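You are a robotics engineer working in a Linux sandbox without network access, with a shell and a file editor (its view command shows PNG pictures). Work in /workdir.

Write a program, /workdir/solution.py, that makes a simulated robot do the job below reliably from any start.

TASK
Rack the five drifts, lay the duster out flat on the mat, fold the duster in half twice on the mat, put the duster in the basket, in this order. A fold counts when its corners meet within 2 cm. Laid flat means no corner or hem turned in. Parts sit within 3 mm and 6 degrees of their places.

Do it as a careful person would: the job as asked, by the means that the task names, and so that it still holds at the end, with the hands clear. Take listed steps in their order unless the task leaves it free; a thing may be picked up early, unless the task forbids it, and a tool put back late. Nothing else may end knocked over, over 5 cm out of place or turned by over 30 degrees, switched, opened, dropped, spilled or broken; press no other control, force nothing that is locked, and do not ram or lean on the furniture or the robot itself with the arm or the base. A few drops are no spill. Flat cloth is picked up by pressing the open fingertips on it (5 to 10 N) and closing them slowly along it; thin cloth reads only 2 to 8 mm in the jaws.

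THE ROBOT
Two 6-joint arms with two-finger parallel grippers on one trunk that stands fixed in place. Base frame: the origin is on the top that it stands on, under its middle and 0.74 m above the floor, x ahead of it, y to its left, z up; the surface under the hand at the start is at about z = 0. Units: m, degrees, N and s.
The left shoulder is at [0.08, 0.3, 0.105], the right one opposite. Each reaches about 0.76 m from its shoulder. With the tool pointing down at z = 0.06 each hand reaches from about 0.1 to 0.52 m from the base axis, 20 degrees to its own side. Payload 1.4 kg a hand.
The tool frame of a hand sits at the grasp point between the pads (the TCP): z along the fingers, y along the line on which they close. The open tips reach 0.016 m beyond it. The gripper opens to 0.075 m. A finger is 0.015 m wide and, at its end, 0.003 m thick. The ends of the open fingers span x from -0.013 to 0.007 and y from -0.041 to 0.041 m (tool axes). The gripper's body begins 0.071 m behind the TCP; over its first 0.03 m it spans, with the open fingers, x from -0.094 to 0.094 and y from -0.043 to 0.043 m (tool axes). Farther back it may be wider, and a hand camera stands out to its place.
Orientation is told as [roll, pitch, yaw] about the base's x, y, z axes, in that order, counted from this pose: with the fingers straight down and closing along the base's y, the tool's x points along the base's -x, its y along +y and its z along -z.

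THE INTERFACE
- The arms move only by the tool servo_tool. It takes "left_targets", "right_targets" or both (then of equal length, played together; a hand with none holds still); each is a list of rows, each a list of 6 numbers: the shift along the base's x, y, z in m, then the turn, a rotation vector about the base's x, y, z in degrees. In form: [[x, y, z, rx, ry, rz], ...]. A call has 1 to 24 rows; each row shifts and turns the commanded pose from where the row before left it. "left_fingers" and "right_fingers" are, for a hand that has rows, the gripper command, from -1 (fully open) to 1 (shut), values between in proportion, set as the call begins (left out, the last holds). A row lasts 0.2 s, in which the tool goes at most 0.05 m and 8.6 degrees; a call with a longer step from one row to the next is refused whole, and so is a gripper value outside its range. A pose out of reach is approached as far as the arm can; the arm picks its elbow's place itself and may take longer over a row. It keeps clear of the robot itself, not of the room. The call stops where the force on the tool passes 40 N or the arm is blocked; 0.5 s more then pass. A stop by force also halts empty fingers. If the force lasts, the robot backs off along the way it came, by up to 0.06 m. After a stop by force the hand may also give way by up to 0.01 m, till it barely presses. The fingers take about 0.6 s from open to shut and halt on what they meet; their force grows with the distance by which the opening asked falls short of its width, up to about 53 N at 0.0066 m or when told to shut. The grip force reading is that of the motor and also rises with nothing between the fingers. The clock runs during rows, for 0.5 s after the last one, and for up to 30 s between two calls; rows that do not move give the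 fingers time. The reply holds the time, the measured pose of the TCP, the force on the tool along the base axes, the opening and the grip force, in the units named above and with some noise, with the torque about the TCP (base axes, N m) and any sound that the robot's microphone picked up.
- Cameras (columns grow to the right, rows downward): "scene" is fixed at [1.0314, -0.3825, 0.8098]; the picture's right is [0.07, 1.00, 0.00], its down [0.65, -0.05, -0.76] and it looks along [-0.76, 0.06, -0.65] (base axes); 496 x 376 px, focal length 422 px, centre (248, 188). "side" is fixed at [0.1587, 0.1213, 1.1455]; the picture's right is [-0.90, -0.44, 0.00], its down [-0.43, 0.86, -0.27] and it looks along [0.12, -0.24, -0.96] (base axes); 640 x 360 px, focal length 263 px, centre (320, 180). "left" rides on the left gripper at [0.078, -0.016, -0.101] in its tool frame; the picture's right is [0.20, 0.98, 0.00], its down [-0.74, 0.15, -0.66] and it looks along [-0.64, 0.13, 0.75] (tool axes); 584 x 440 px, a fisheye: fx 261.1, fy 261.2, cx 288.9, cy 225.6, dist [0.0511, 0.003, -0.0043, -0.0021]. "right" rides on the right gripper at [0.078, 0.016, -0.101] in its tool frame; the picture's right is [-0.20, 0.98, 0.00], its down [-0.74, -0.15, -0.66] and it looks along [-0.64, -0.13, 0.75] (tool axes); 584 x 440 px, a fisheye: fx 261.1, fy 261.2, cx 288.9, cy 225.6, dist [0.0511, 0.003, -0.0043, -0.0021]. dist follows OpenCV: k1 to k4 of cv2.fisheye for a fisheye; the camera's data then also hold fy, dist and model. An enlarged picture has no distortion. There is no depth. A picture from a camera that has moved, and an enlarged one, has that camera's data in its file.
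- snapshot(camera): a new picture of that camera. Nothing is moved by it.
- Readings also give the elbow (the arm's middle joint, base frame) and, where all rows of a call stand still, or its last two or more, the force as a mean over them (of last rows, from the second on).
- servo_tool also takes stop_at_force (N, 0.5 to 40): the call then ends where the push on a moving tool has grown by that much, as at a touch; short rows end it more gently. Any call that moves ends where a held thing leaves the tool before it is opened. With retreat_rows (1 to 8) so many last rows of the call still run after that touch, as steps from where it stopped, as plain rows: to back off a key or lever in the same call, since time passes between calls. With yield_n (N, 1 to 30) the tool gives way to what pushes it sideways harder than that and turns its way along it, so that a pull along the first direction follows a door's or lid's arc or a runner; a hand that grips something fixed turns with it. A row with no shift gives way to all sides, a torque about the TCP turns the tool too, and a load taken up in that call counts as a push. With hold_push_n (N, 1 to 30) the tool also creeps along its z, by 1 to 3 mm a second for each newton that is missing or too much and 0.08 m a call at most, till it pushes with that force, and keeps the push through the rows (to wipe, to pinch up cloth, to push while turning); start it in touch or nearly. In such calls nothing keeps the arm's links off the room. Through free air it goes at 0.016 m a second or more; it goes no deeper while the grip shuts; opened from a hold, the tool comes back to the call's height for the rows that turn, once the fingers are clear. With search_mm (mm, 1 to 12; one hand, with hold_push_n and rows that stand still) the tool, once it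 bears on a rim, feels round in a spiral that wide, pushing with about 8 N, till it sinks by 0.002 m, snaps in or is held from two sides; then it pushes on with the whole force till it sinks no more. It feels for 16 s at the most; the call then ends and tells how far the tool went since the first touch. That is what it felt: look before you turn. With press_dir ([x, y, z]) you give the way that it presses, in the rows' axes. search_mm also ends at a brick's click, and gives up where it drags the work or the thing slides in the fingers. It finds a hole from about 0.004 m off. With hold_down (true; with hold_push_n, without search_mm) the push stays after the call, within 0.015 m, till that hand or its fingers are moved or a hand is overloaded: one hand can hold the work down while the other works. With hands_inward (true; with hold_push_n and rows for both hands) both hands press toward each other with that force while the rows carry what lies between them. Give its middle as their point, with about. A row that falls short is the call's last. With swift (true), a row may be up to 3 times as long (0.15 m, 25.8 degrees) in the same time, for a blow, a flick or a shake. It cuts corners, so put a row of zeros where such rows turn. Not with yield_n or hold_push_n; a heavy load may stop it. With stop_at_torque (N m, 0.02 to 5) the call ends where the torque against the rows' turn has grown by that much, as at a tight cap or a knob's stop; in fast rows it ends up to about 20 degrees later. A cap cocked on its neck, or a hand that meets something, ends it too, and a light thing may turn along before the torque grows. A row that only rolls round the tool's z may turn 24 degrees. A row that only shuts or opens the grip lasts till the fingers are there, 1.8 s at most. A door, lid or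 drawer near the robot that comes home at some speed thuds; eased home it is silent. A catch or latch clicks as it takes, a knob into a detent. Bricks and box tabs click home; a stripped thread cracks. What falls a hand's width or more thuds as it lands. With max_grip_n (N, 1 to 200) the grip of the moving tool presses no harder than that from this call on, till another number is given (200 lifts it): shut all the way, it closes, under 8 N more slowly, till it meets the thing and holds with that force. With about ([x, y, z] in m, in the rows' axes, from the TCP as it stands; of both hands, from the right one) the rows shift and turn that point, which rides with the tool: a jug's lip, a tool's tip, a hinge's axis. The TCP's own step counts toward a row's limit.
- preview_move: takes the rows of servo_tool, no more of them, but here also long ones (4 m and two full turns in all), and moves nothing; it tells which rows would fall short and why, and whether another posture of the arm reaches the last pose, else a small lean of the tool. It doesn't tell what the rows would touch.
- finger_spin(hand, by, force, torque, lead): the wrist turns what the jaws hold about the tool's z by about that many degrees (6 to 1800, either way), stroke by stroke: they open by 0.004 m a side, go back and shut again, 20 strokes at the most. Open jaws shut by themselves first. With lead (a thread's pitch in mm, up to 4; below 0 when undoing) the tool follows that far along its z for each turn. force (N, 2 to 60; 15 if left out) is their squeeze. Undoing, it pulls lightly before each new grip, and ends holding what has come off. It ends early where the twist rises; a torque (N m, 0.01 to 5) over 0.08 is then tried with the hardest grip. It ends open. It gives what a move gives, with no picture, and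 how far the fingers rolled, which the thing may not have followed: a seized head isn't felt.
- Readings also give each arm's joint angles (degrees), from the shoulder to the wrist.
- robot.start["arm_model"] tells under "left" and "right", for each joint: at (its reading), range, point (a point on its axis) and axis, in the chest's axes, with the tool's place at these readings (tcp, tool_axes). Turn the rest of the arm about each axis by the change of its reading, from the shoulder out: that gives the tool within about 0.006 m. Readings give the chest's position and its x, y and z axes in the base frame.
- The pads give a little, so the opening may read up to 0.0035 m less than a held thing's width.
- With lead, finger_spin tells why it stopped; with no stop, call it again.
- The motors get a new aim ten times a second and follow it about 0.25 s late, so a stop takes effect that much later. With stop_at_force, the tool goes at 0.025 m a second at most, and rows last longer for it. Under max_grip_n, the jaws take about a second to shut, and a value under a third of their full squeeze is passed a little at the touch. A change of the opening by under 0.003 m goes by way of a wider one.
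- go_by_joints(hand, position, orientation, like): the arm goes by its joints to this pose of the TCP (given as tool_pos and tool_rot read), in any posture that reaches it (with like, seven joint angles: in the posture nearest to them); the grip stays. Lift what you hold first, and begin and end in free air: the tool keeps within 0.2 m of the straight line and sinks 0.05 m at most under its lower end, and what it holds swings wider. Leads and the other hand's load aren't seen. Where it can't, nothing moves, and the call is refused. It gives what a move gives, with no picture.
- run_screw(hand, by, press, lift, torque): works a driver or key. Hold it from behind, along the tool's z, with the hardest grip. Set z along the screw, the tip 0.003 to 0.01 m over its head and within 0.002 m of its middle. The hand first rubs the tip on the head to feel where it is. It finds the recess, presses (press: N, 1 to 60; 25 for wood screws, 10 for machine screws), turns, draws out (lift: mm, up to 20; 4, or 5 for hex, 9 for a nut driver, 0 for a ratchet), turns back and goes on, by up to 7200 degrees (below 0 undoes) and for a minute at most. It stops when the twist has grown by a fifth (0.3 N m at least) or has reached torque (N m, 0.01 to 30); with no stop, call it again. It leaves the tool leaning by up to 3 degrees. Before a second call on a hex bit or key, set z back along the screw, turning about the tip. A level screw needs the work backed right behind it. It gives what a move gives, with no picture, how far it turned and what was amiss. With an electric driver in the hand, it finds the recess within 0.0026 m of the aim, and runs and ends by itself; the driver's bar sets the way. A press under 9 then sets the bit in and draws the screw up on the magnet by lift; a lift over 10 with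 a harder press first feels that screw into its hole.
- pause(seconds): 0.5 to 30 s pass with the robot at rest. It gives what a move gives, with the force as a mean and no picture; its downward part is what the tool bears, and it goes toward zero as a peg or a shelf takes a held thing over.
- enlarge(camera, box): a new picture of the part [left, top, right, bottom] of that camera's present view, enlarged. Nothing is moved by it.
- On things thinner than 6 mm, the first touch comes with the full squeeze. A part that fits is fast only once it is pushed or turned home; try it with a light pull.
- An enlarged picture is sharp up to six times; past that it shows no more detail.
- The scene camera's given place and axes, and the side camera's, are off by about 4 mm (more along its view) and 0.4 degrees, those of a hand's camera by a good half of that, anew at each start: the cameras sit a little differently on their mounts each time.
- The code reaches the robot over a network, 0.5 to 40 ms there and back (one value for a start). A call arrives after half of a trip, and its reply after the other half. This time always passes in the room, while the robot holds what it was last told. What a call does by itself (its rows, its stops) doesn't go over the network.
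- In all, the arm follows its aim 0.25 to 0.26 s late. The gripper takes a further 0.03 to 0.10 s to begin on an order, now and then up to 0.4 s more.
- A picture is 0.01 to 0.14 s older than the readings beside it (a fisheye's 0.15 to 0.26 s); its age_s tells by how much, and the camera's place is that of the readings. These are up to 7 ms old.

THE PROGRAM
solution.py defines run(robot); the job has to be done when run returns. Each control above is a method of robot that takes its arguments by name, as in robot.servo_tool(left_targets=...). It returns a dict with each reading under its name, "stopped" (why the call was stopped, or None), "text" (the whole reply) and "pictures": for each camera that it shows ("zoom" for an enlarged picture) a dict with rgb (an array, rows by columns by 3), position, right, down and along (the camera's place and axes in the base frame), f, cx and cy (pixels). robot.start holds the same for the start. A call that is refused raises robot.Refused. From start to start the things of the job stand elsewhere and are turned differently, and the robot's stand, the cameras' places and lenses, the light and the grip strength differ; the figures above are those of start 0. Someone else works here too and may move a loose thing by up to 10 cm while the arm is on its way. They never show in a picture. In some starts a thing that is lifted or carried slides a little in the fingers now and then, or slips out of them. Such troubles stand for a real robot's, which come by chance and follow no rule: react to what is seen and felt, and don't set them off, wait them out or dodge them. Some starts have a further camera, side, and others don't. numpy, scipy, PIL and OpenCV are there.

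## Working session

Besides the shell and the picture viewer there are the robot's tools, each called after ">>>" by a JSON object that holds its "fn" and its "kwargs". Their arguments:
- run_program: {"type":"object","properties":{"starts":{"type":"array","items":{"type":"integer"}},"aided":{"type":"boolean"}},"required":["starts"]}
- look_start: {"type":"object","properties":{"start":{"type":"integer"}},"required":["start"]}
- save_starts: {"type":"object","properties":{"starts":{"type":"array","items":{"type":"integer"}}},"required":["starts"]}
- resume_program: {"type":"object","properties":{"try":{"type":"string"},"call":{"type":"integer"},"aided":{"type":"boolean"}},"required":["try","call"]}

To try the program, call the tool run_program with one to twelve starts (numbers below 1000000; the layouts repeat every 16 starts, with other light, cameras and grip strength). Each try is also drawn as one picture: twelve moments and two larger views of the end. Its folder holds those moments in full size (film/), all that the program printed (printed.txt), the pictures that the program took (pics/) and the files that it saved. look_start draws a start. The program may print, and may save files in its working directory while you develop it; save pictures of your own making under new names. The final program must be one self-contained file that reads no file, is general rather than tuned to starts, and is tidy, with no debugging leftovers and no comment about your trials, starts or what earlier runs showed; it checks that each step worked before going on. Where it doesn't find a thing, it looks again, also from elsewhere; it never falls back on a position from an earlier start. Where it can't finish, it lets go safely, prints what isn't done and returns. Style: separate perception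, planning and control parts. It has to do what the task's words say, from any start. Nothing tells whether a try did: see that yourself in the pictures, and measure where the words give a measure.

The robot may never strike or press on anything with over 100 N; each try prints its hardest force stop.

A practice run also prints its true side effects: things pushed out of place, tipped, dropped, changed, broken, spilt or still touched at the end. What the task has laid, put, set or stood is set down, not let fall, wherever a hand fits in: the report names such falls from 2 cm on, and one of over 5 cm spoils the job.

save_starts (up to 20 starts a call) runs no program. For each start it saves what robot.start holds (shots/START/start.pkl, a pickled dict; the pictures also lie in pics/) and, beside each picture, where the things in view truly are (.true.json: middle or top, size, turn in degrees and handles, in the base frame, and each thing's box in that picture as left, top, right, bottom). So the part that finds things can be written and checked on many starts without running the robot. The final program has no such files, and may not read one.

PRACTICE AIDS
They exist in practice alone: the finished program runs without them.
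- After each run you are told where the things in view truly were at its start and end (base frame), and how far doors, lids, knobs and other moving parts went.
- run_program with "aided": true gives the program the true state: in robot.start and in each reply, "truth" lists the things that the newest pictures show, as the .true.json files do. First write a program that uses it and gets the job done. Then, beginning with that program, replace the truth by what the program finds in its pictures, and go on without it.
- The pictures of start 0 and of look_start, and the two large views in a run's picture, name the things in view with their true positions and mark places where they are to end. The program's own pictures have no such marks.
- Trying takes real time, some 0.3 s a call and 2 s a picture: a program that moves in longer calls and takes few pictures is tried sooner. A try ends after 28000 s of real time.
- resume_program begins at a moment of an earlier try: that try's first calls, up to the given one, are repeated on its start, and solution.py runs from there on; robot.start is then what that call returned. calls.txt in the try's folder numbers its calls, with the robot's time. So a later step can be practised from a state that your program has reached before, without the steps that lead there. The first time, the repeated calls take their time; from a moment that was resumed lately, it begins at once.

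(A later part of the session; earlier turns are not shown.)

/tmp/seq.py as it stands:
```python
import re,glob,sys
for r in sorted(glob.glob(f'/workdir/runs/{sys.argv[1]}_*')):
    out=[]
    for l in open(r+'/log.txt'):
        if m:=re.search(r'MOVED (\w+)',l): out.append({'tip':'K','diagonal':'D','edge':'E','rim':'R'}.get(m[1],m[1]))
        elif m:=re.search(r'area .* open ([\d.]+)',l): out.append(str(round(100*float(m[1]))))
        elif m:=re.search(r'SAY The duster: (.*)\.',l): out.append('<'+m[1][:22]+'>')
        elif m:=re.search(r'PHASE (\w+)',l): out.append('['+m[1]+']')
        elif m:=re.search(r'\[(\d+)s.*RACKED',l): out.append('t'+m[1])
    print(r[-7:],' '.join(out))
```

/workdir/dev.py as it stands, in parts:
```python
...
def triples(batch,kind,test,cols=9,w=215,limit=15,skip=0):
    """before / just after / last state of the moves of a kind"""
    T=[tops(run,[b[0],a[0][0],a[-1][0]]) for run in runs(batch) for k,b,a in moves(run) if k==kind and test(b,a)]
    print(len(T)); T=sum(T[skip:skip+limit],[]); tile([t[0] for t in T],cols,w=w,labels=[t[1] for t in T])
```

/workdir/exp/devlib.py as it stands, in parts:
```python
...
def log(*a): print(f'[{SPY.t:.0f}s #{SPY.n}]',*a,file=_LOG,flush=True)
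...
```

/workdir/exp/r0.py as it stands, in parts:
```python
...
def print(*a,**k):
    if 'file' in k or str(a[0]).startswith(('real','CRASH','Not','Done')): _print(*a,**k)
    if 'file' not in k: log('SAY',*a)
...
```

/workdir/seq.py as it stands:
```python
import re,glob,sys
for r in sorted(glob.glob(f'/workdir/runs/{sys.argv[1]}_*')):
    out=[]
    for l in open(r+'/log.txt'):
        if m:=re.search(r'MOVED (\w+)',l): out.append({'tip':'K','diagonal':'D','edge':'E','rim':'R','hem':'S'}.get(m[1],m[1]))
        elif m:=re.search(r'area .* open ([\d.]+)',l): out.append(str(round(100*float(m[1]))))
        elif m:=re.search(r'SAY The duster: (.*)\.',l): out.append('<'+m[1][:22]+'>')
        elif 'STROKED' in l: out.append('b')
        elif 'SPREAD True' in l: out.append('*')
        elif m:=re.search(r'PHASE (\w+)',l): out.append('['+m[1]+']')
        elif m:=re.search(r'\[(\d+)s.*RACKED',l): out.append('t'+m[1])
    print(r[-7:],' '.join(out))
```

```bash
cd /workdir; python3 seq.py 138; python3 - <<'EOF'
from dev import *
triples('138','edge',lambda b,a:True,limit=21)
EOF
```

```text
tart130 [flatten] 20 K 48 K 41 K 57 D 37 K 48 D 46 E 65 61 b 79 b 80 b 82 S 51 <too little of it lies > 39 K 43 D 45 E 43 <too little of it lies > 26 K
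tart131 [flatten] 19 K 32 K 34 D 45 E 56 51 b 64 b 76 b 76 S 55 50 b 78 b 80 b 79 S 62 59 b 74 b 72 b 72 S 63
tart132 [flatten] 25 K 32 K 45 D 51 E 63 60 b 78 b 79 b 79 S <the fingers missed it> 77 b 76 b 76 b 76 S 64 61 b 93 b 93 S 79 74 b
tart133 [flatten] 20 K 27 K 31 K 56 K 37 D 45 E 57 59 b 89 b 91 b 91 S 69 64 b 94 b 99 b 98 S 75 72 b 99 b
tart134 [flatten] 19 K <the move was cut short> 21 K 33 K 32 D 33 K 36 K 30 K 30 D 32 K 30 D 24 K 34 D 45 E 54 50 b 77 b 79 b 78 S 63
tart135 [flatten] 19 K 31 K 45 D 46 E 28 <too little of it lies > 28 K 42 D 48 E 59 53 b 77 b 77 b 78 S 60 58 b 82 b 81 b 82 S 65 61 b 78 b
tart136 [flatten] 20 K 31 K 46 D 46 E 51 46 b 48 b 73 b 78 S 67 62 b 100 b 99 [fold] fold 51 [fold_again] 27 27 26 26 26 26 <the second fold is not> [flatten] 26 K 27 K 30 K
tart137 [flatten] 20 K 41 D 45 E <the fingers missed it> 27 K 37 D 47 E 51 50 b 71 b 73 b 72 S 66 62 b 100 [fold] fold 49 [fold_again] 26 27 26 26 26 26 <the second fold is not> [flatten] 26 K
tart138 [flatten] 23 K 52 D 44 E 69 63 b 83 b 100 [fold] fold 50 [fold_again] 27 27 27 [stow] [done]
tart139 [flatten] 21 K 26 K 36 D 47 E 55 52 b 81 b 77 b 76 S 66 64 b 75 b 73 b 72 S 67 63 b 84 b 83 b 81 S 68 63 b
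tart140 [flatten] 18 K 31 K 52 D 45 E 74 69 b 95 b 98 b 98 [fold] fold 49 [fold_again] 26 25 24 25 24 24 <the second fold is not> [flatten] 24 K 20 K 22 K 30 K 35 D 48 E <too little of it lies >
tart141 [flatten] 21 K 38 K 40 D 48 E 62 <too little of it lies > 41 K 47 D 47 E 59 55 b 63 b 75 b 77 S 61 60 b 81 b 90 b
17
```

View /workdir/my/m.png

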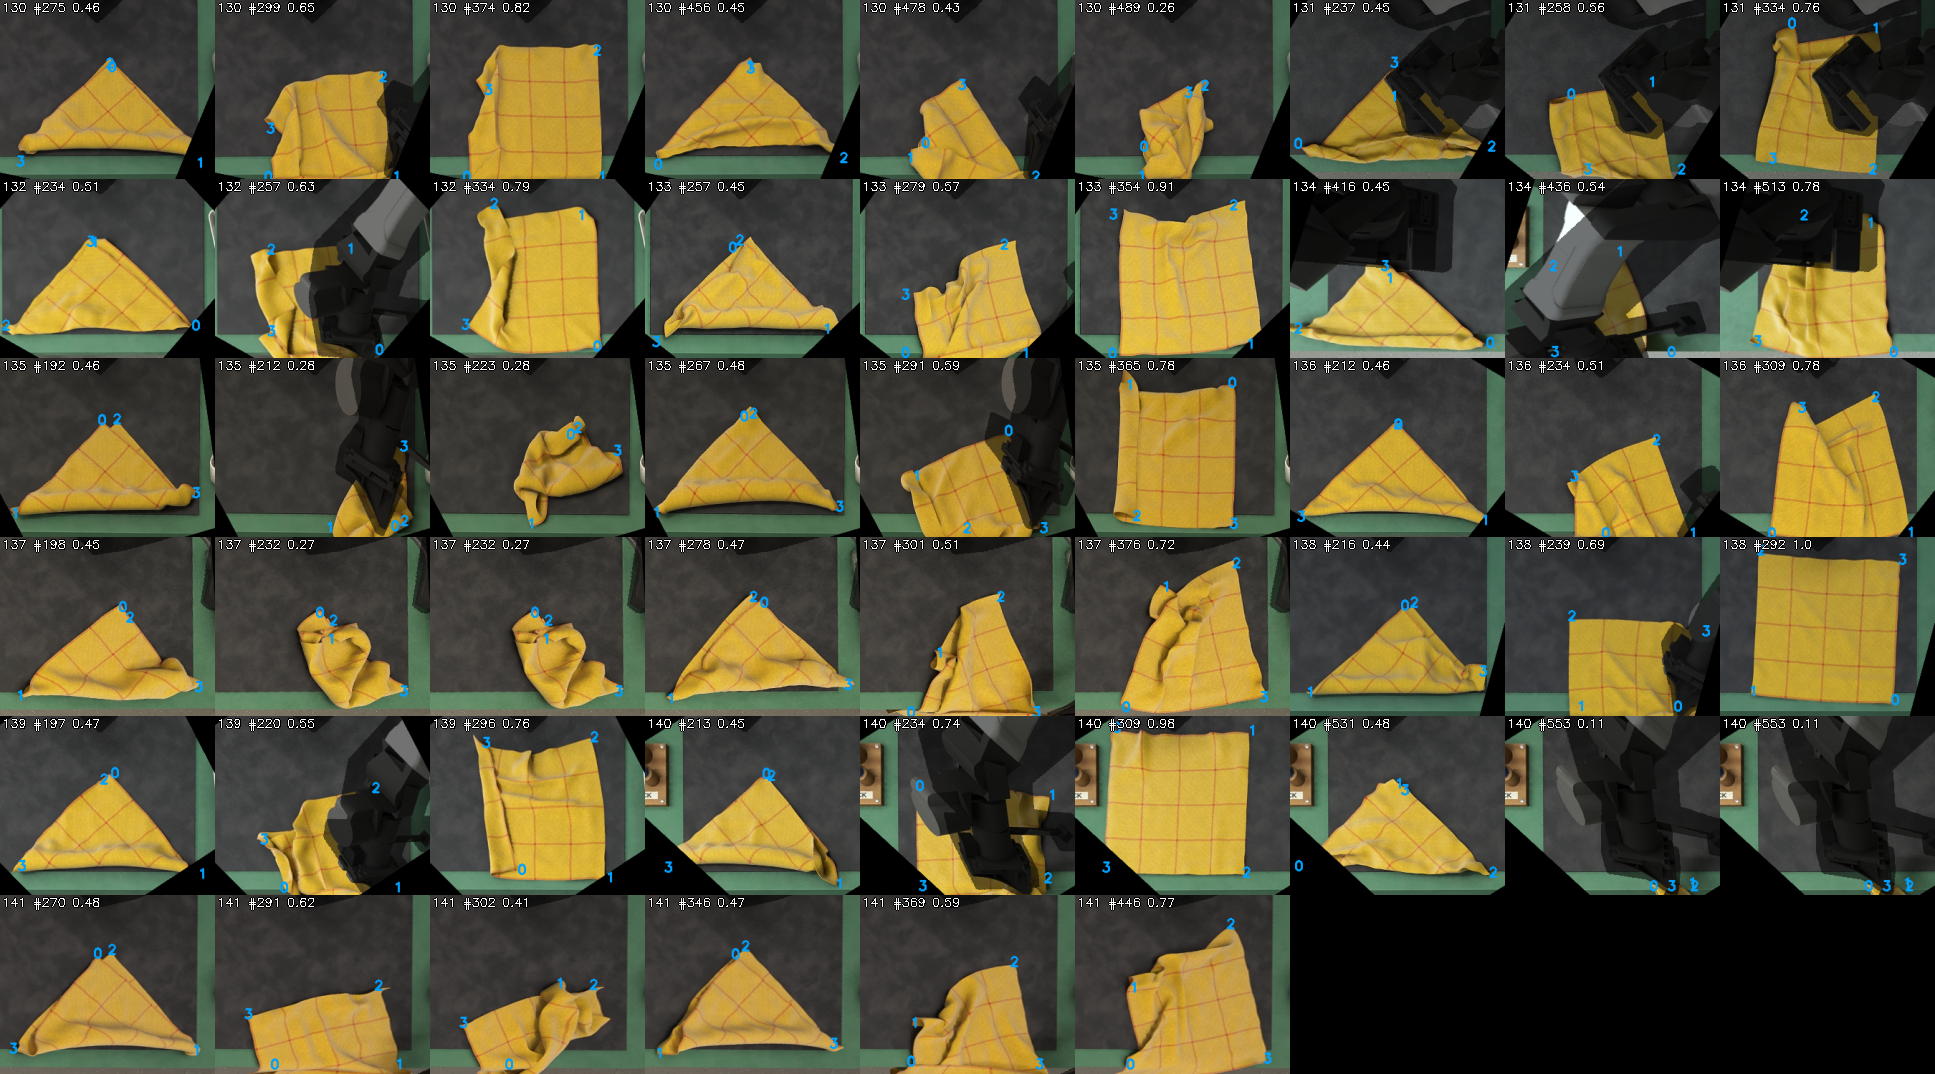

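```bash
cd /workdir; grep -h "MOVED edge" runs/138_*/log.txt | sed 's/, /,/g' | cut -c1-150; ls runs/138_start130/film; R="138_start136 138_start137 138_start138 138_start140" ./folds 4 7 270
```

```text
[374s #277] MOVED edge True {'left': ([423.7,-99.3],-106,35,0.057,39),'right': ([273.5,-277.2],-3,10,0.055,29)}
[664s #458] MOVED edge True {'left': ([409.2,-105.6],-108,35,0.055,36),'right': ([324.7,-284.9],0,0,0.055,18)}
[283s #239] MOVED edge True {'left': ([422.7,-90.5],-98,30,0.055,27),'right': ([291.2,-281.3],1,5,0.055,24)}
[282s #236] MOVED edge True {'right': ([334.1,-247.2],2,0,0.055,21),'left': ([417.0,-100.2],-105,40,0.057,45)}
[355s #259] MOVED edge True {'left': ([414.2,-117.3],-102,35,0.059,46),'right': ([276.9,-299.1],2,10,0.055,29)}
[589s #418] MOVED edge True {'right': ([360.3,-237.9],0,0,0.055,20),'left': ([445.4,-91.2],-95,40,0.055,34)}
[247s #194] MOVED edge True {'left': ([297.9,-287.0],-67,40,0.068,192),'right': ([432.6,-466.7],-69,0,0.055,29)}
[369s #269] MOVED edge True {'left': ([416.3,-109.1],-100,30,0.059,43),'right': ([256.2,-292.7],-19,15,0.059,45)}
[270s #214] MOVED edge True {'left': ([432.0,-114.5],-97,35,0.061,55),'right': ([280.3,-286.1],-3,10,0.055,29)}
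[233s #200] MOVED edge True {'left': ([289.6,-265.6],-46,40,0.063,68),'right': ([421.0,-464.9],-66,0,0.055,26)}
[363s #280] MOVED edge True {'left': ([399.2,-100.9],-108,30,0.055,30),'right': ([271.2,-271.9],0,10,0.055,28)}
[259s #218] MOVED edge True {'left': ([311.2,-275.5],-63,40,0.068,95),'right': ([436.9,-456.2],-70,0,0.055,29)}
[255s #199] MOVED edge True {'left': ([427.1,-114.1],-100,35,0.061,55),'right': ([274.8,-280.0],-3,10,0.055,30)}
[268s #215] MOVED edge True {'left': ([285.4,-246.5],-27,40,0.059,49),'right': ([425.9,-451.8],-56,0,0.055,23)}
[744s #533] MOVED edge True {'left': ([432.9,-92.5],-101,35,0.057,42),'right': ([334.7,-339.4],1,0,0.055,18)}
[331s #272] MOVED edge True {'left': ([428.9,-109.4],-103,35,0.059,46),'right': ([283.4,-301.9],3,10,0.055,29)}
[460s #348] MOVED edge True {'left': ([420.4,-128.2],-106,40,0.059,51),'right': ([286.2,-317.6],3,5,0.055,26)}
00_0s.png
01_40s.png
02_88s.png
03_126s.png
04_186s.png
05_257s.png
06_356s.png
07_467s.png
08_534s.png
09_597s.png
10_664s.png
11_756s.png
138_start136
[548s #391]   SAY line [282.3,-163.8,8.3] x offset -0.5
[548s #393]   SAY line [271.6,-419.5,4.4] x offset 1.0
[572s #404]   OPEN 0 [5.0,11.5] true [-4.0,-14.0,0.0] upper err [-14.4,-17.1]
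[572s #404]   OPEN 1 [2.5,11.8] true [-11.0,20.0,-15.0] upper err [-0.4,-1.5]
[587s #416]   OVER [14.4,-32.4] crease -8.6 [[-12,16,4],[6,-2,11],[1,11,13],[15,-28,13]] max 52 xy 52
[599s #427]   OVER [0.0,63.4] crease 63.4 [[-6,36,4],[-12,16,4],[-10,-14,7],[9,1,13]] max 50 xy 50
[612s #438]   OVER [0.0,21.4] crease 21.4 [[-14,27,4],[-12,16,4],[-10,-13,7],[2,-4,16]] max 40 xy 40
[623s #448]   OVER [0.0,21.4] crease 21.4 [[-12,16,4],[-14,21,7],[-10,-13,7],[5,-12,15]] max 39 xy 38
[634s #458]   OVER [0.0,-2.6] crease -2.6 [[-12,16,4],[-11,-12,9],[-16,10,13],[5,-23,15]] max 44 xy 43
[634s #458]   QUART False 46 [168.9,170.7] 0.253 [[-4,18,4],[-3,-10,9],[-8,12,13],[13,-21,15]] max 44 xy 43
[639s #461] PATTED before [[-4,18,4],[-3,-10,9],[-8,12,12],[13,-21,15]] max 44 xy 43
[655s #475]   QUART False 44 [166.9,169.5] 0.259 [[-4,19,4],[-3,-10,8],[-8,13,11],[13,-20,15]] max 44 xy 43
[655s #475] SAY The duster: the second fold is not true.
[768s #541] SAY Not done: folding the duster and putting it in the basket (time).
138_start137
[271s #221] SAY The duster: the fingers missed it.
[608s #436]   SAY line [290.5,-163.3,5.3] x offset 7.0
[608s #438]   SAY line [273.7,-420.7,3.6] x offset 4.5
[612s #443]   SAY line [294.9,-160.9,3.9] x offset 4.0
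[612s #445]   SAY line [278.3,-421.8,3.3] x offset 0.0
[617s #450]   SAY line [300.0,-159.5,4.0] x offset -2.5
[620s #454]   SAY line [298.2,-158.2,4.3] x offset -1.0
[645s #465]   OPEN 0 [2.3,1.0] true [1.0,3.0,-1.0] upper err [-6.4,-9.6]
[645s #465]   OPEN 1 [1.6,1.0] true [4.0,6.0,-2.0] upper err [-5.5,-10.5]
[656s #474]   OVER [0.0,17.9] crease 17.9 [[9,16,4],[6,12,6],[5,19,15],[17,2,16]] max 21 xy 21
[667s #484]   OVER [12.6,-21.7] crease -3.1 [[9,16,4],[5,12,6],[18,-6,17],[3,12,20]] max 27 xy 24
[678s #494]   OVER [0.0,89.9] crease 89.9 [[9,16,4],[5,12,6],[0,21,15],[10,8,16]] max 16 xy 16
[689s #504]   OVER [0.7,-18.0] crease -0.1 [[9,16,4],[4,11,6],[-6,-2,9],[7,-5,11]] max 24 xy 23
[700s #515]   OVER [8.3,-19.0] crease 2.9 [[9,16,4],[5,12,6],[1,3,13],[11,-4,16]] max 23 xy 20
[705s #518] PATTED before [[2,9,4],[-2,5,6],[-6,-4,13],[4,-11,16]] max 23 xy 20
[721s #532]   QUART False 18 [159.8,163.6] 0.267 [[2,9,4],[-2,5,6],[-6,-3,11],[4,-10,15]] max 22 xy 19
[721s #532] SAY The duster: the second fold is not true.
[761s #554] SAY Not done: folding the duster and putting it in the basket (time).
138_start138
[41s #38]   STOPPED: stopped in row 9 (right hand): the held thing left the tool; the commanded pose is now the measured one
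[41s #38] SAY The purple drift: it did not get to the rack.
[396s #304]   SAY line [300.9,-161.7,8.8] x offset 1.0
[396s #306]   SAY line [279.1,-413.3,2.7] x offset 3.5
[400s #311]   SAY line [282.5,-415.4,2.4] x offset 0.5
[425s #322]   OPEN 0 [2.6,-2.3] true [-1.0,-6.0,-3.0] upper err [3.6,-5.1]
[425s #322]   OPEN 1 [2.7,-2.3] true [2.0,-5.0,0.0] upper err [6.0,-8.5]
[440s #334]   OVER [2.1,-10.5] crease 4.5 [[-7,10,4],[-5,5,4],[-8,3,7],[-4,-2,10]] max 14 xy 12
[452s #345]   OVER [8.0,0.3] crease 13.5 [[-8,10,4],[-6,5,4],[-12,15,6],[0,8,8]] max 14 xy 14
[452s #345]   QUART True 1 [166.5,168.0] 0.256 [[-2,1,4],[1,-5,4],[-6,6,6],[7,-2,8]] max 14 xy 14
[456s #348] PATTED before [[-1,1,4],[1,-4,4],[-5,5,6],[6,-2,8]] max 13 xy 13
[473s #363]   QUART True 2 [165.0,166.5] 0.273 [[-1,1,4],[1,-4,4],[-5,5,6],[6,-2,8]] max 13 xy 13
[497s #379] SCOOPED 0.0055 [[2,-6,4],[2,-1,5],[-1,4,5],[-2,3,9]] max 11 xy 10
[516s #390] BASKET [[-5,0,5],[0,-2,6],[4,2,9],[1,0,11]] max 10 xy 9
[517s #392]   QUART True 8 [162.9,164.1] 0.259 [[-5,0,5],[0,-2,6],[4,2,9],[1,0,11]] max 10 xy 9
[517s #392] SAY Done: the drifts are racked and the folded duster lies in the basket.
138_start140
[434s #321]   SAY line [284.9,-166.1,10.6] x offset 3.5
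[434s #323]   SAY line [278.3,-415.3,4.9] x offset 3.0
[437s #327]   SAY line [290.2,-166.7,9.6] x offset -2.0
[437s #329]   SAY line [281.3,-415.7,5.2] x offset -0.5
[442s #334]   SAY line [287.2,-167.9,11.4] x offset -1.5
[468s #346]   OPEN 0 [-0.1,-4.1] true [-2.0,-2.0,-8.0] upper err [8.9,-0.9]
[468s #346]   OPEN 1 [-0.1,-4.1] true [-2.0,-4.0,-1.0] upper err [5.1,-5.7]
[483s #358]   OVER [7.9,28.8] crease 30.3 [[-2,21,4],[-7,5,4],[-17,28,4],[-6,8,5]] max 25 xy 25
[496s #370]   OVER [1.0,23.0] crease 15.3 [[-7,5,4],[-19,20,4],[-8,9,5],[-7,15,7]] max 19 xy 19
[509s #381]   OVER [11.4,21.9] crease 12.3 [[-7,5,5],[-9,9,6],[-10,10,7],[-18,7,7]] max 11 xy 11
[521s #392]   OVER [9.0,-4.9] crease 15.3 [[-7,5,6],[-9,9,6],[-16,7,8],[-27,-1,8]] max 21 xy 21
[532s #402]   OVER [2.9,1.7] crease 15.3 [[-22,13,7],[-7,5,7],[-10,9,7],[-28,0,8]] max 22 xy 22
[532s #402]   QUART False 20 [157.5,168.0] 0.252 [[-5,6,7],[10,-2,7],[7,2,7],[-11,-7,8]] max 22 xy 22
[537s #405] PATTED before [[8,-2,6],[-1,5,7],[5,2,7],[-13,-6,8]] max 21 xy 21
[553s #419]   QUART False 20 [154.8,165.8] 0.249 [[8,-2,7],[5,2,7],[0,5,8],[-13,-6,8]] max 21 xy 21
[553s #419] SAY The duster: the second fold is not true.
[783s #553] SAY The duster: too little of it lies on the table.
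[796s #559] SAY Not done: folding the duster and putting it in the basket (time).
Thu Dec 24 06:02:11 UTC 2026
```

View /workdir/my/m.png

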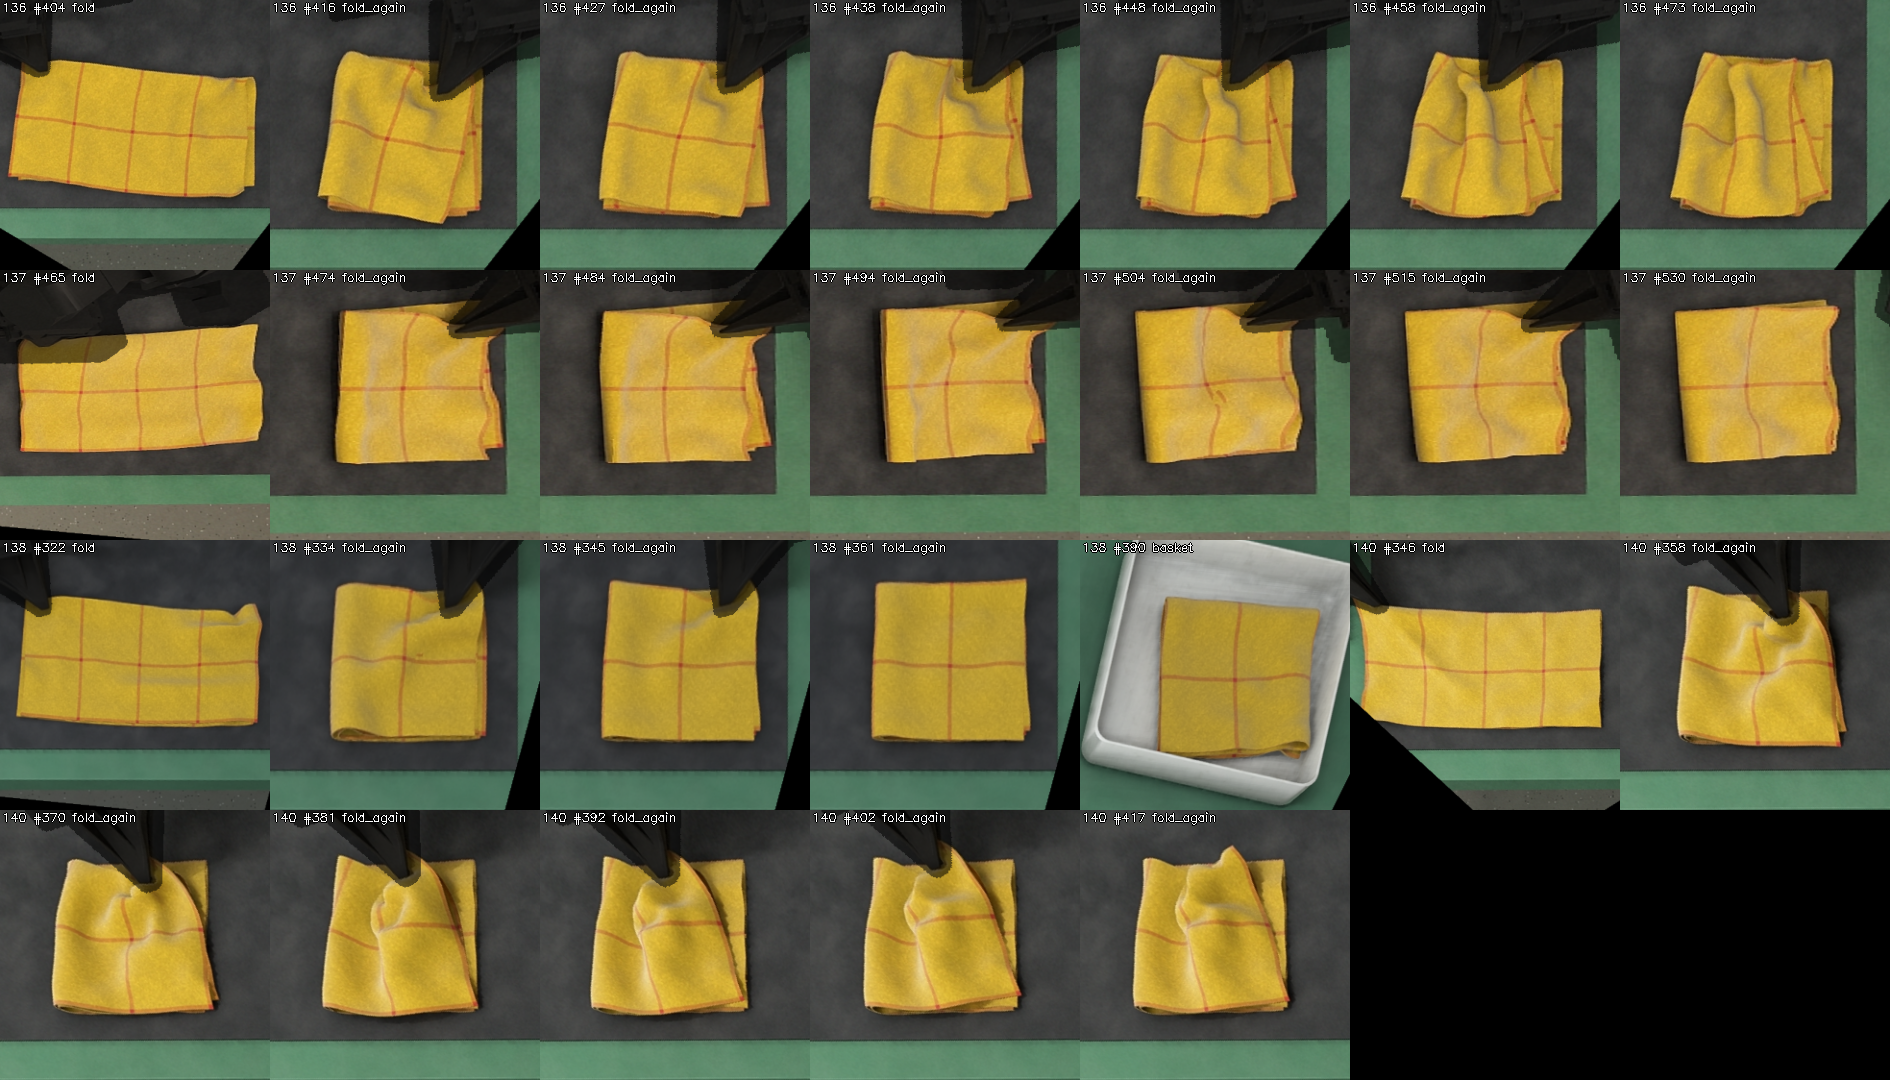

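```bash
cd /workdir; cat > strokes.py <<'EOF'
import sys,re,glob,numpy as np
for f in sorted(glob.glob(f'runs/{sys.argv[1]}_*/log.txt')):
    L=open(f).read().split('\n'); last=None; pend=None; out=[]
    for l in L:
        m=re.search(r'STATE TRUE (\[\[.*\]\]) ([\d.]+)',l)
        if m:
            c=np.array(eval(m[1]))
            if pend:
                near=np.argsort(last[:,0])[:2]; near=near[np.argsort(last[near,1])]; far=[i for i in np.argsort(c[:,1]) if i not in near]
                out.append(' '.join(f"{h[0]}{pend[h][0][0]:.0f}{pend[h][1][0]:+.0f},{pend[h][1][1]:+.0f}>{1000*(c[i,0]-last[i,0]):+.0f}" for h,i in zip(('right','left'),near))+f' far {1000*c[far[0],0]:.0f},{1000*c[far[1],0]:.0f} {m[2]}')
                pend=None
            last=c
        if 'STROKED' in l: pend=eval(l.split('STROKED ')[1])
    print(f[14:17],' | '.join(out[:int(sys.argv[2])]))
EOF
python3 strokes.py 138 6; python3 - <<'EOF'
from dev import *
triples('138','hem',lambda b,a:True,limit=18)
EOF
```

```text
130 r294-100,-8>-71 l276-79,+1>-51 far 488,482 0.79 | r232-37,+3>-9 l224-30,+11>-2 far 497,480 0.8 | r226-31,+3>-6 l221-27,+11>-6 far 492,478 0.82
131 r340-161,+14>-115 l318-138,+23>-9 far 489,480 0.64 | r240-61,+10>-48 l283-104,+23>-93 far 447,488 0.76 | r192-8,+3>+0 l216-32,+12>-19 far 446,471 0.76 | r330-153,-43>-125 l327-160,-35>-144 far 448,468 0.78 | r196-19,-4>-6 l199-18,+4>-6 far 445,462 0.8 | r196-18,-3>-5 l193-14,+5>-1 far 440,461 0.79
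132 r298-122,+24>-96 l271-94,+34>-70 far 417,462 0.78 | r205-17,+10>-2 l191-1,+18>-7 far 415,463 0.79 | r200-13,+6>-3 l191+1,+14>+2 far 414,463 0.79 | r199-14,-4>-7 l193-4,+4>+0 far 398,466 0.76 | r196-13,-4>-2 l193-3,+4>+0 far 397,466 0.76 | r196-13,-4>-1 l193-5,+4>+0 far 397,466 0.76
133 r353-164,-4>-152 l265-114,+21>-89 far 493,445 0.89 | r217-40,+10>-19 l176+1,+22>+0 far 485,447 0.91 | r202-33,+1>-9 l176-7,+10>+0 far 476,449 0.91 | r344-201,+5>-184 l289-146,+19>+7 far 432,479 0.94 | r179-37,+16>-20 l283-140,+45>-106 far 434,465 0.99 | r154-9,+13>+0 l187-41,+23>-4 far 433,463 0.98
134 r326-128,+53>-96 l285-87,+67>-55 far 474,475 0.77 | r230-29,+30>-16 l210-12,+39>-8 far 449,472 0.79 | r210-10,+11>-1 l204-5,+19>+0 far 446,472 0.78
135 r377-201,+6>-166 l296-118,+30>-86 far 486,478 0.77 | r245-76,+7>-36 l212-44,+17>-11 far 443,468 0.77 | r181-14,+4>-3 l190-22,+12>-11 far 442,460 0.78 | r296-129,-35>-84 l298-131,-27>-128 far 481,452 0.82 | r220-48,-12>-23 l191-19,-2>-13 far 464,448 0.81 | r206-39,-12>-17 l184-18,-3>-8 far 448,442 0.82
136 r355-160,-6>-19 l298-105,+12>-19 far 464,488 0.48 | r343-148,-3>-120 l283-94,+16>-76 far 471,465 0.73 | r253-57,+7>-17 l205-9,+22>-1 far 477,469 0.78 | r331-186,-0>-169 l298-152,+10>-124 far 460,454 1.0 | r174-32,+2>-20 l174-32,+10>-11 far 439,442 0.99
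137 r349-148,+6>-122 l250-106,+40>-72 far 483,435 0.71 | r240-37,+17>-13 l187-1,+34>-3 far 479,436 0.73 | r234-31,+9>-11 l182-2,+23>+1 far 459,437 0.72 | r310-167,-29>-155 l313-170,-21>-145 far 443,453 1.0
138 r308-155,-60>-79 l326-172,-51>-36 far 485,474 0.83 | r242-89,-29>-69 l299-145,-15>-123 far 436,456 1.0
139 r365-183,-8>-169 l292-132,+13>-113 far 490,441 0.81 | r229-50,+2>-28 l179+0,+15>+0 far 459,445 0.77 | r221-48,-7>-17 l181-7,+5>-1 far 431,448 0.76 | r320-154,+15>-123 l275-105,+28>-55 far 438,492 0.75 | r205-38,+7>-4 l227-67,+16>-39 far 419,453 0.73 | r187-13,+15>+4 l199-24,+24>-7 far 416,443 0.72
140 r290-135,-40>-122 l293-138,-32>-37 far 425,485 0.95 | r176-25,-6>-6 l258-108,+15>-84 far 432,460 0.98 | r168-12,+6>-2 l188-34,+14>-23 far 429,439 0.98
141 r353-150,+5>-14 l283-113,+26>-40 far 504,485 0.63 | r313-110,-0>-46 l259-68,+17>-40 far 493,460 0.75 | r271-69,+0>-19 l221-27,+15>-5 far 497,456 0.77 | r365-194,+8>-196 l314-146,+22>-116 far 435,467 0.81 | r196-45,-4>-21 l212-60,+5>-28 far 432,442 0.9
18
```

View /workdir/my/m.png

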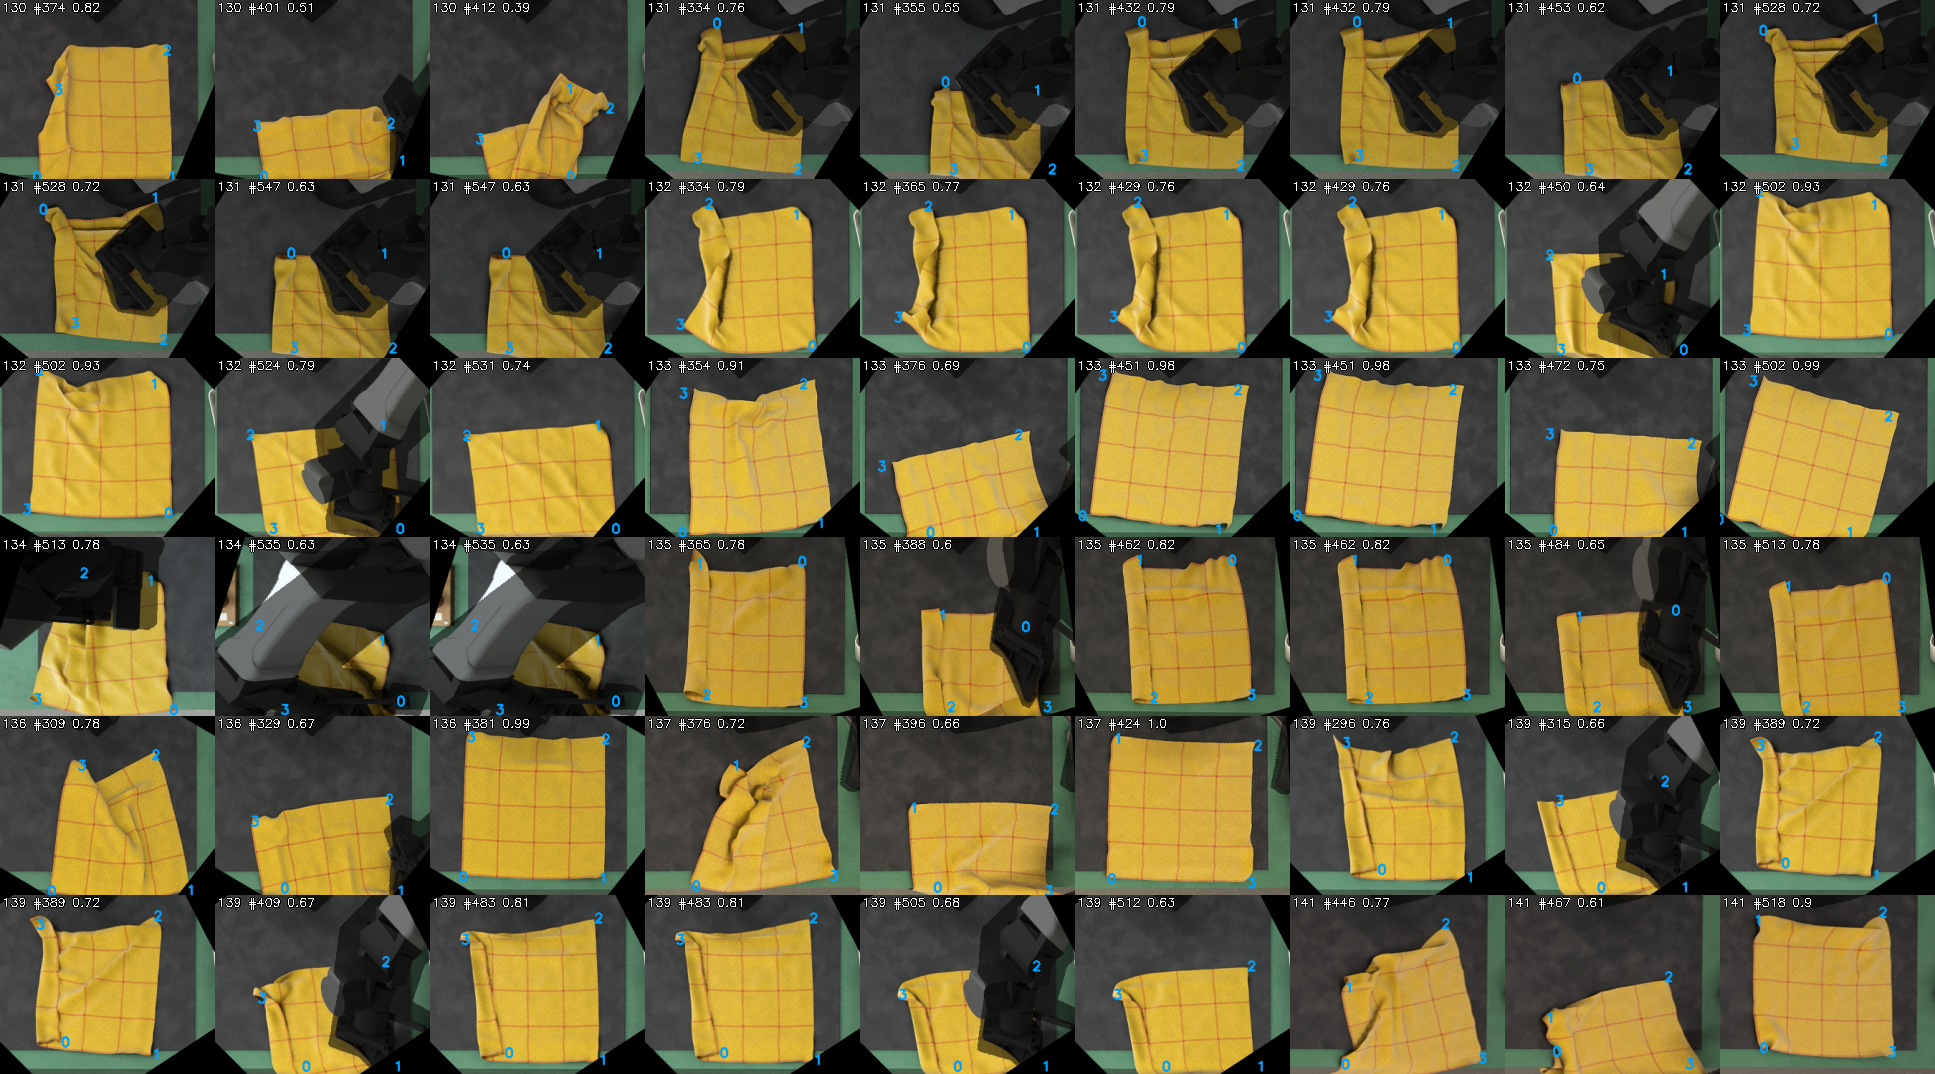

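```bash
cd /workdir; python3 - <<'EOF'
import re,glob
for s,ks in ((133,(3,6)),(131,(0,)),(138,(0,1)),(140,(0,)),(136,(0,3)),(137,(3,)),(141,(0,))):
    L=open(f'runs/138_start{s}/log.txt').read().split('\n'); k=0; cur=[]
    for l in L:
        if ' drag ' in l: cur.append(eval(l[l.index('{'):]))
        if 'STROKED' in l:
            if k in ks:
                for h in ('left','right'): print(s,k,h[0],' | '.join(f"{d[h][0][0]:.0f},{d[h][0][1]:.0f},{d[h][0][2]:.0f} F{d[h][1][0]:.0f},{d[h][1][1]:.0f},{d[h][1][2]:.0f}" for d in cur),cur[1][h][2],cur[1][h][3])
            k+=1; cur=[]
EOF
grep -n "def stooping" -A8 src/*.py
```

```text
133 3 l 291,-164,19 F-2,4,-1 | 290,-164,19 F-0,2,-0 | 240,-154,9 F2,-4,0 | 199,-148,7 F4,-5,1 | 146,-145,10 F-2,6,-2 | 146,-151,31 F0,1,-2 [60.0, 58.0, 38.0, 70.0, 88.0, 52.0] [0.0, 3.0, -1.0, 1.0, -1.0, -0.0]
133 3 r 342,-423,2 F3,0,11 | 342,-424,1 F-2,2,10 | 307,-428,3 F7,-1,4 | 246,-431,4 F7,-0,8 | 185,-433,6 F9,0,11 | 144,-422,9 F1,-0,-0 [-20.0, 22.0, 103.0, 56.0, 91.0, -51.0] [0.0, 2.0, 2.0, -2.0, 0.0, 1.0]
133 6 l 301,-110,6 F2,-3,12 | 301,-110,6 F0,0,8 | 280,-117,9 F8,-2,8 | 216,-128,8 F6,-5,7 | 158,-144,7 F1,5,2 | 140,-138,17 F1,-3,-1 [56.0, 59.0, 40.0, 77.0, 88.0, 48.0] [-0.0, 3.0, -1.0, 0.0, 0.0, -1.0]
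133 6 r 277,-379,2 F0,-0,6 | 277,-379,1 F-2,2,10 | 252,-389,3 F5,2,4 | 204,-402,5 F4,0,3 | 172,-408,7 F8,4,13 | 141,-417,12 F2,1,-1 [-15.0, 7.0, 123.0, 52.0, 91.0, -47.0] [-0.0, 2.0, 2.0, -1.0, 1.0, 1.0]
131 0 l 319,-206,8 F2,-5,2 | 318,-205,6 F2,-1,6 | 278,-204,8 F-2,6,-2 | 228,-196,9 F-2,6,-0 | 183,-188,12 F-1,6,-2 | 182,-191,34 F1,-4,-0 [60.0, 52.0, 54.0, 48.0, 90.0, 49.0] [0.0, 3.0, 1.0, -0.0, 0.0, -0.0]
131 0 r 337,-396,6 F0,-0,8 | 337,-397,6 F0,1,9 | 299,-396,6 F6,0,4 | 257,-394,6 F5,2,5 | 214,-393,7 F8,-1,7 | 175,-382,12 F0,-1,-1 [-13.0, 15.0, 112.0, 53.0, 93.0, -44.0] [-0.0, 2.0, 2.0, -1.0, -1.0, -1.0]
138 0 l 324,-99,5 F3,-4,9 | 323,-99,4 F2,-2,10 | 288,-115,6 F6,-2,7 | 206,-131,6 F-1,-1,0 | 163,-151,6 F3,5,3 | 149,-151,24 F0,1,-2 [53.0, 50.0, 56.0, 69.0, 89.0, 44.0] [-0.0, 3.0, 1.0, -1.0, -0.0, -1.0]
138 0 r 305,-357,1 F1,1,6 | 305,-357,1 F-1,2,8 | 269,-373,3 F5,3,4 | 214,-396,4 F5,0,2 | 148,-413,6 F2,-0,0 | 155,-419,16 F0,0,-1 [-5.0, 3.0, 126.0, 47.0, 91.0, -40.0] [-0.0, 2.0, 2.0, -1.0, -1.0, -1.0]
138 1 l 296,-122,7 F4,-4,5 | 295,-122,5 F0,1,8 | 280,-126,7 F8,-3,8 | 221,-137,8 F4,-2,4 | 177,-139,9 F7,-2,7 | 149,-134,15 F0,0,-2 [57.0, 53.0, 51.0, 72.0, 89.0, 48.0] [-0.0, 3.0, 2.0, -1.0, -0.0, -0.0]
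138 1 r 239,-390,2 F2,2,9 | 239,-390,1 F-1,3,13 | 230,-396,3 F6,3,6 | 197,-407,4 F5,1,5 | 180,-417,4 F8,4,13 | 150,-418,12 F0,1,-2 [-16.0, -10.0, 138.0, 49.0, 91.0, -51.0] [-0.0, 2.0, 2.0, -2.0, 0.0, -1.0]
140 0 l 293,-115,7 F2,-4,10 | 293,-116,6 F-1,1,8 | 270,-122,8 F6,-1,6 | 202,-137,7 F1,-1,1 | 179,-148,6 F2,6,4 | 152,-150,22 F0,-1,-2 [56.0, 49.0, 59.0, 68.0, 89.0, 50.0] [-0.0, 3.0, 1.0, -1.0, -0.0, -1.0]
140 0 r 287,-370,4 F0,1,8 | 287,-370,4 F-2,1,11 | 259,-382,5 F6,1,4 | 218,-400,7 F6,1,5 | 168,-411,8 F5,2,8 | 151,-412,12 F1,0,-1 [-9.0, 5.0, 125.0, 52.0, 89.0, -39.0] [0.0, 2.0, 1.0, -1.0, -1.0, 1.0]
136 0 l 299,-193,9 F0,1,8 | 299,-193,8 F-0,0,11 | 291,-195,10 F3,2,3 | 235,-191,7 F-1,6,2 | 205,-189,7 F0,5,2 | 190,-181,20 F-1,0,-1 [59.0, 45.0, 67.0, 42.0, 87.0, 52.0] [-0.0, 3.0, 2.0, -2.0, 1.0, 1.0]
136 0 r 352,-348,6 F4,-0,14 | 351,-348,7 F-2,1,4 | 316,-353,7 F4,-0,4 | 271,-355,7 F6,1,4 | 231,-360,8 F7,0,6 | 192,-355,13 F1,-1,-0 [-6.0, 24.0, 101.0, 61.0, 86.0, -30.0] [-1.0, 2.0, -0.0, 0.0, -2.0, -0.0]
136 3 l 297,-151,8 F3,-2,11 | 297,-151,7 F-0,2,10 | 276,-150,8 F7,-3,6 | 220,-151,8 F4,-2,5 | 164,-148,8 F5,-3,5 | 143,-137,16 F-0,1,-2 [57.0, 52.0, 53.0, 63.0, 87.0, 48.0] [0.0, 3.0, 1.0, -2.0, 0.0, -0.0]
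136 3 r 329,-417,4 F0,0,9 | 329,-417,4 F-1,0,8 | 278,-420,6 F4,-0,2 | 216,-420,8 F4,-1,3 | 156,-420,9 F4,-1,3 | 143,-417,17 F2,0,-1 [-16.0, 16.0, 111.0, 53.0, 91.0, -44.0] [0.0, 2.0, 1.0, -1.0, 0.0, -1.0]
137 3 l 312,-116,0 F2,-1,5 | 312,-116,-1 F0,1,8 | 284,-122,1 F8,-3,8 | 225,-129,0 F6,-3,7 | 163,-136,0 F7,-4,7 | 140,-136,13 F0,-1,-2 [56.0, 52.0, 52.0, 71.0, 91.0, 45.0] [0.0, 3.0, 2.0, -2.0, -1.0, -1.0]
137 3 r 309,-390,4 F0,0,8 | 309,-390,4 F-1,1,8 | 274,-399,5 F6,1,5 | 227,-412,7 F6,1,6 | 176,-422,8 F8,0,8 | 144,-419,12 F0,-1,-2 [-10.0, 10.0, 119.0, 50.0, 92.0, -44.0] [0.0, 2.0, 2.0, -1.0, 1.0, -1.0]
141 0 l 283,-188,10 F0,1,9 | 282,-188,9 F-1,4,9 | 261,-187,10 F0,4,1 | 224,-180,9 F2,2,3 | 190,-169,7 F2,5,2 | 166,-157,9 F1,-0,-1 [60.0, 41.0, 75.0, 42.0, 86.0, 54.0] [-0.0, 3.0, 1.0, -2.0, 0.0, 1.0]
141 0 r 351,-328,3 F0,-0,7 | 351,-328,2 F2,0,8 | 325,-328,5 F7,-1,7 | 298,-328,4 F8,0,9 | 274,-328,2 F13,-1,15 | 229,-324,5 F-2,-0,0 [-3.0, 15.0, 111.0, 52.0, 85.0, -32.0] [-0.0, 2.0, 1.0, -1.0, -1.0, -1.0]
src/60_paths.py:49:def stooping(hand, pose, angle):
src/60_paths.py-50-    """The pose with the whole arm turned down about its shoulder."""
src/60_paths.py-51-    return tool_pose(hand, joint_angles(hand, pose) + angle * np.eye(6)[1])
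src/60_paths.py-52-
src/60_paths.py-53-
src/60_paths.py-54-def straight(hand, *poses, count=8):
src/60_paths.py-55-    """Poses along the straight lines from the first pose through the others."""
src/60_paths.py-56-    return [within_reach(hand, start.changed(share * start.step_to(end)))
src/60_paths.py-57-            for start, end in zip(poses, poses[1:]) for share in np.arange(1, count + 1) / count]
```

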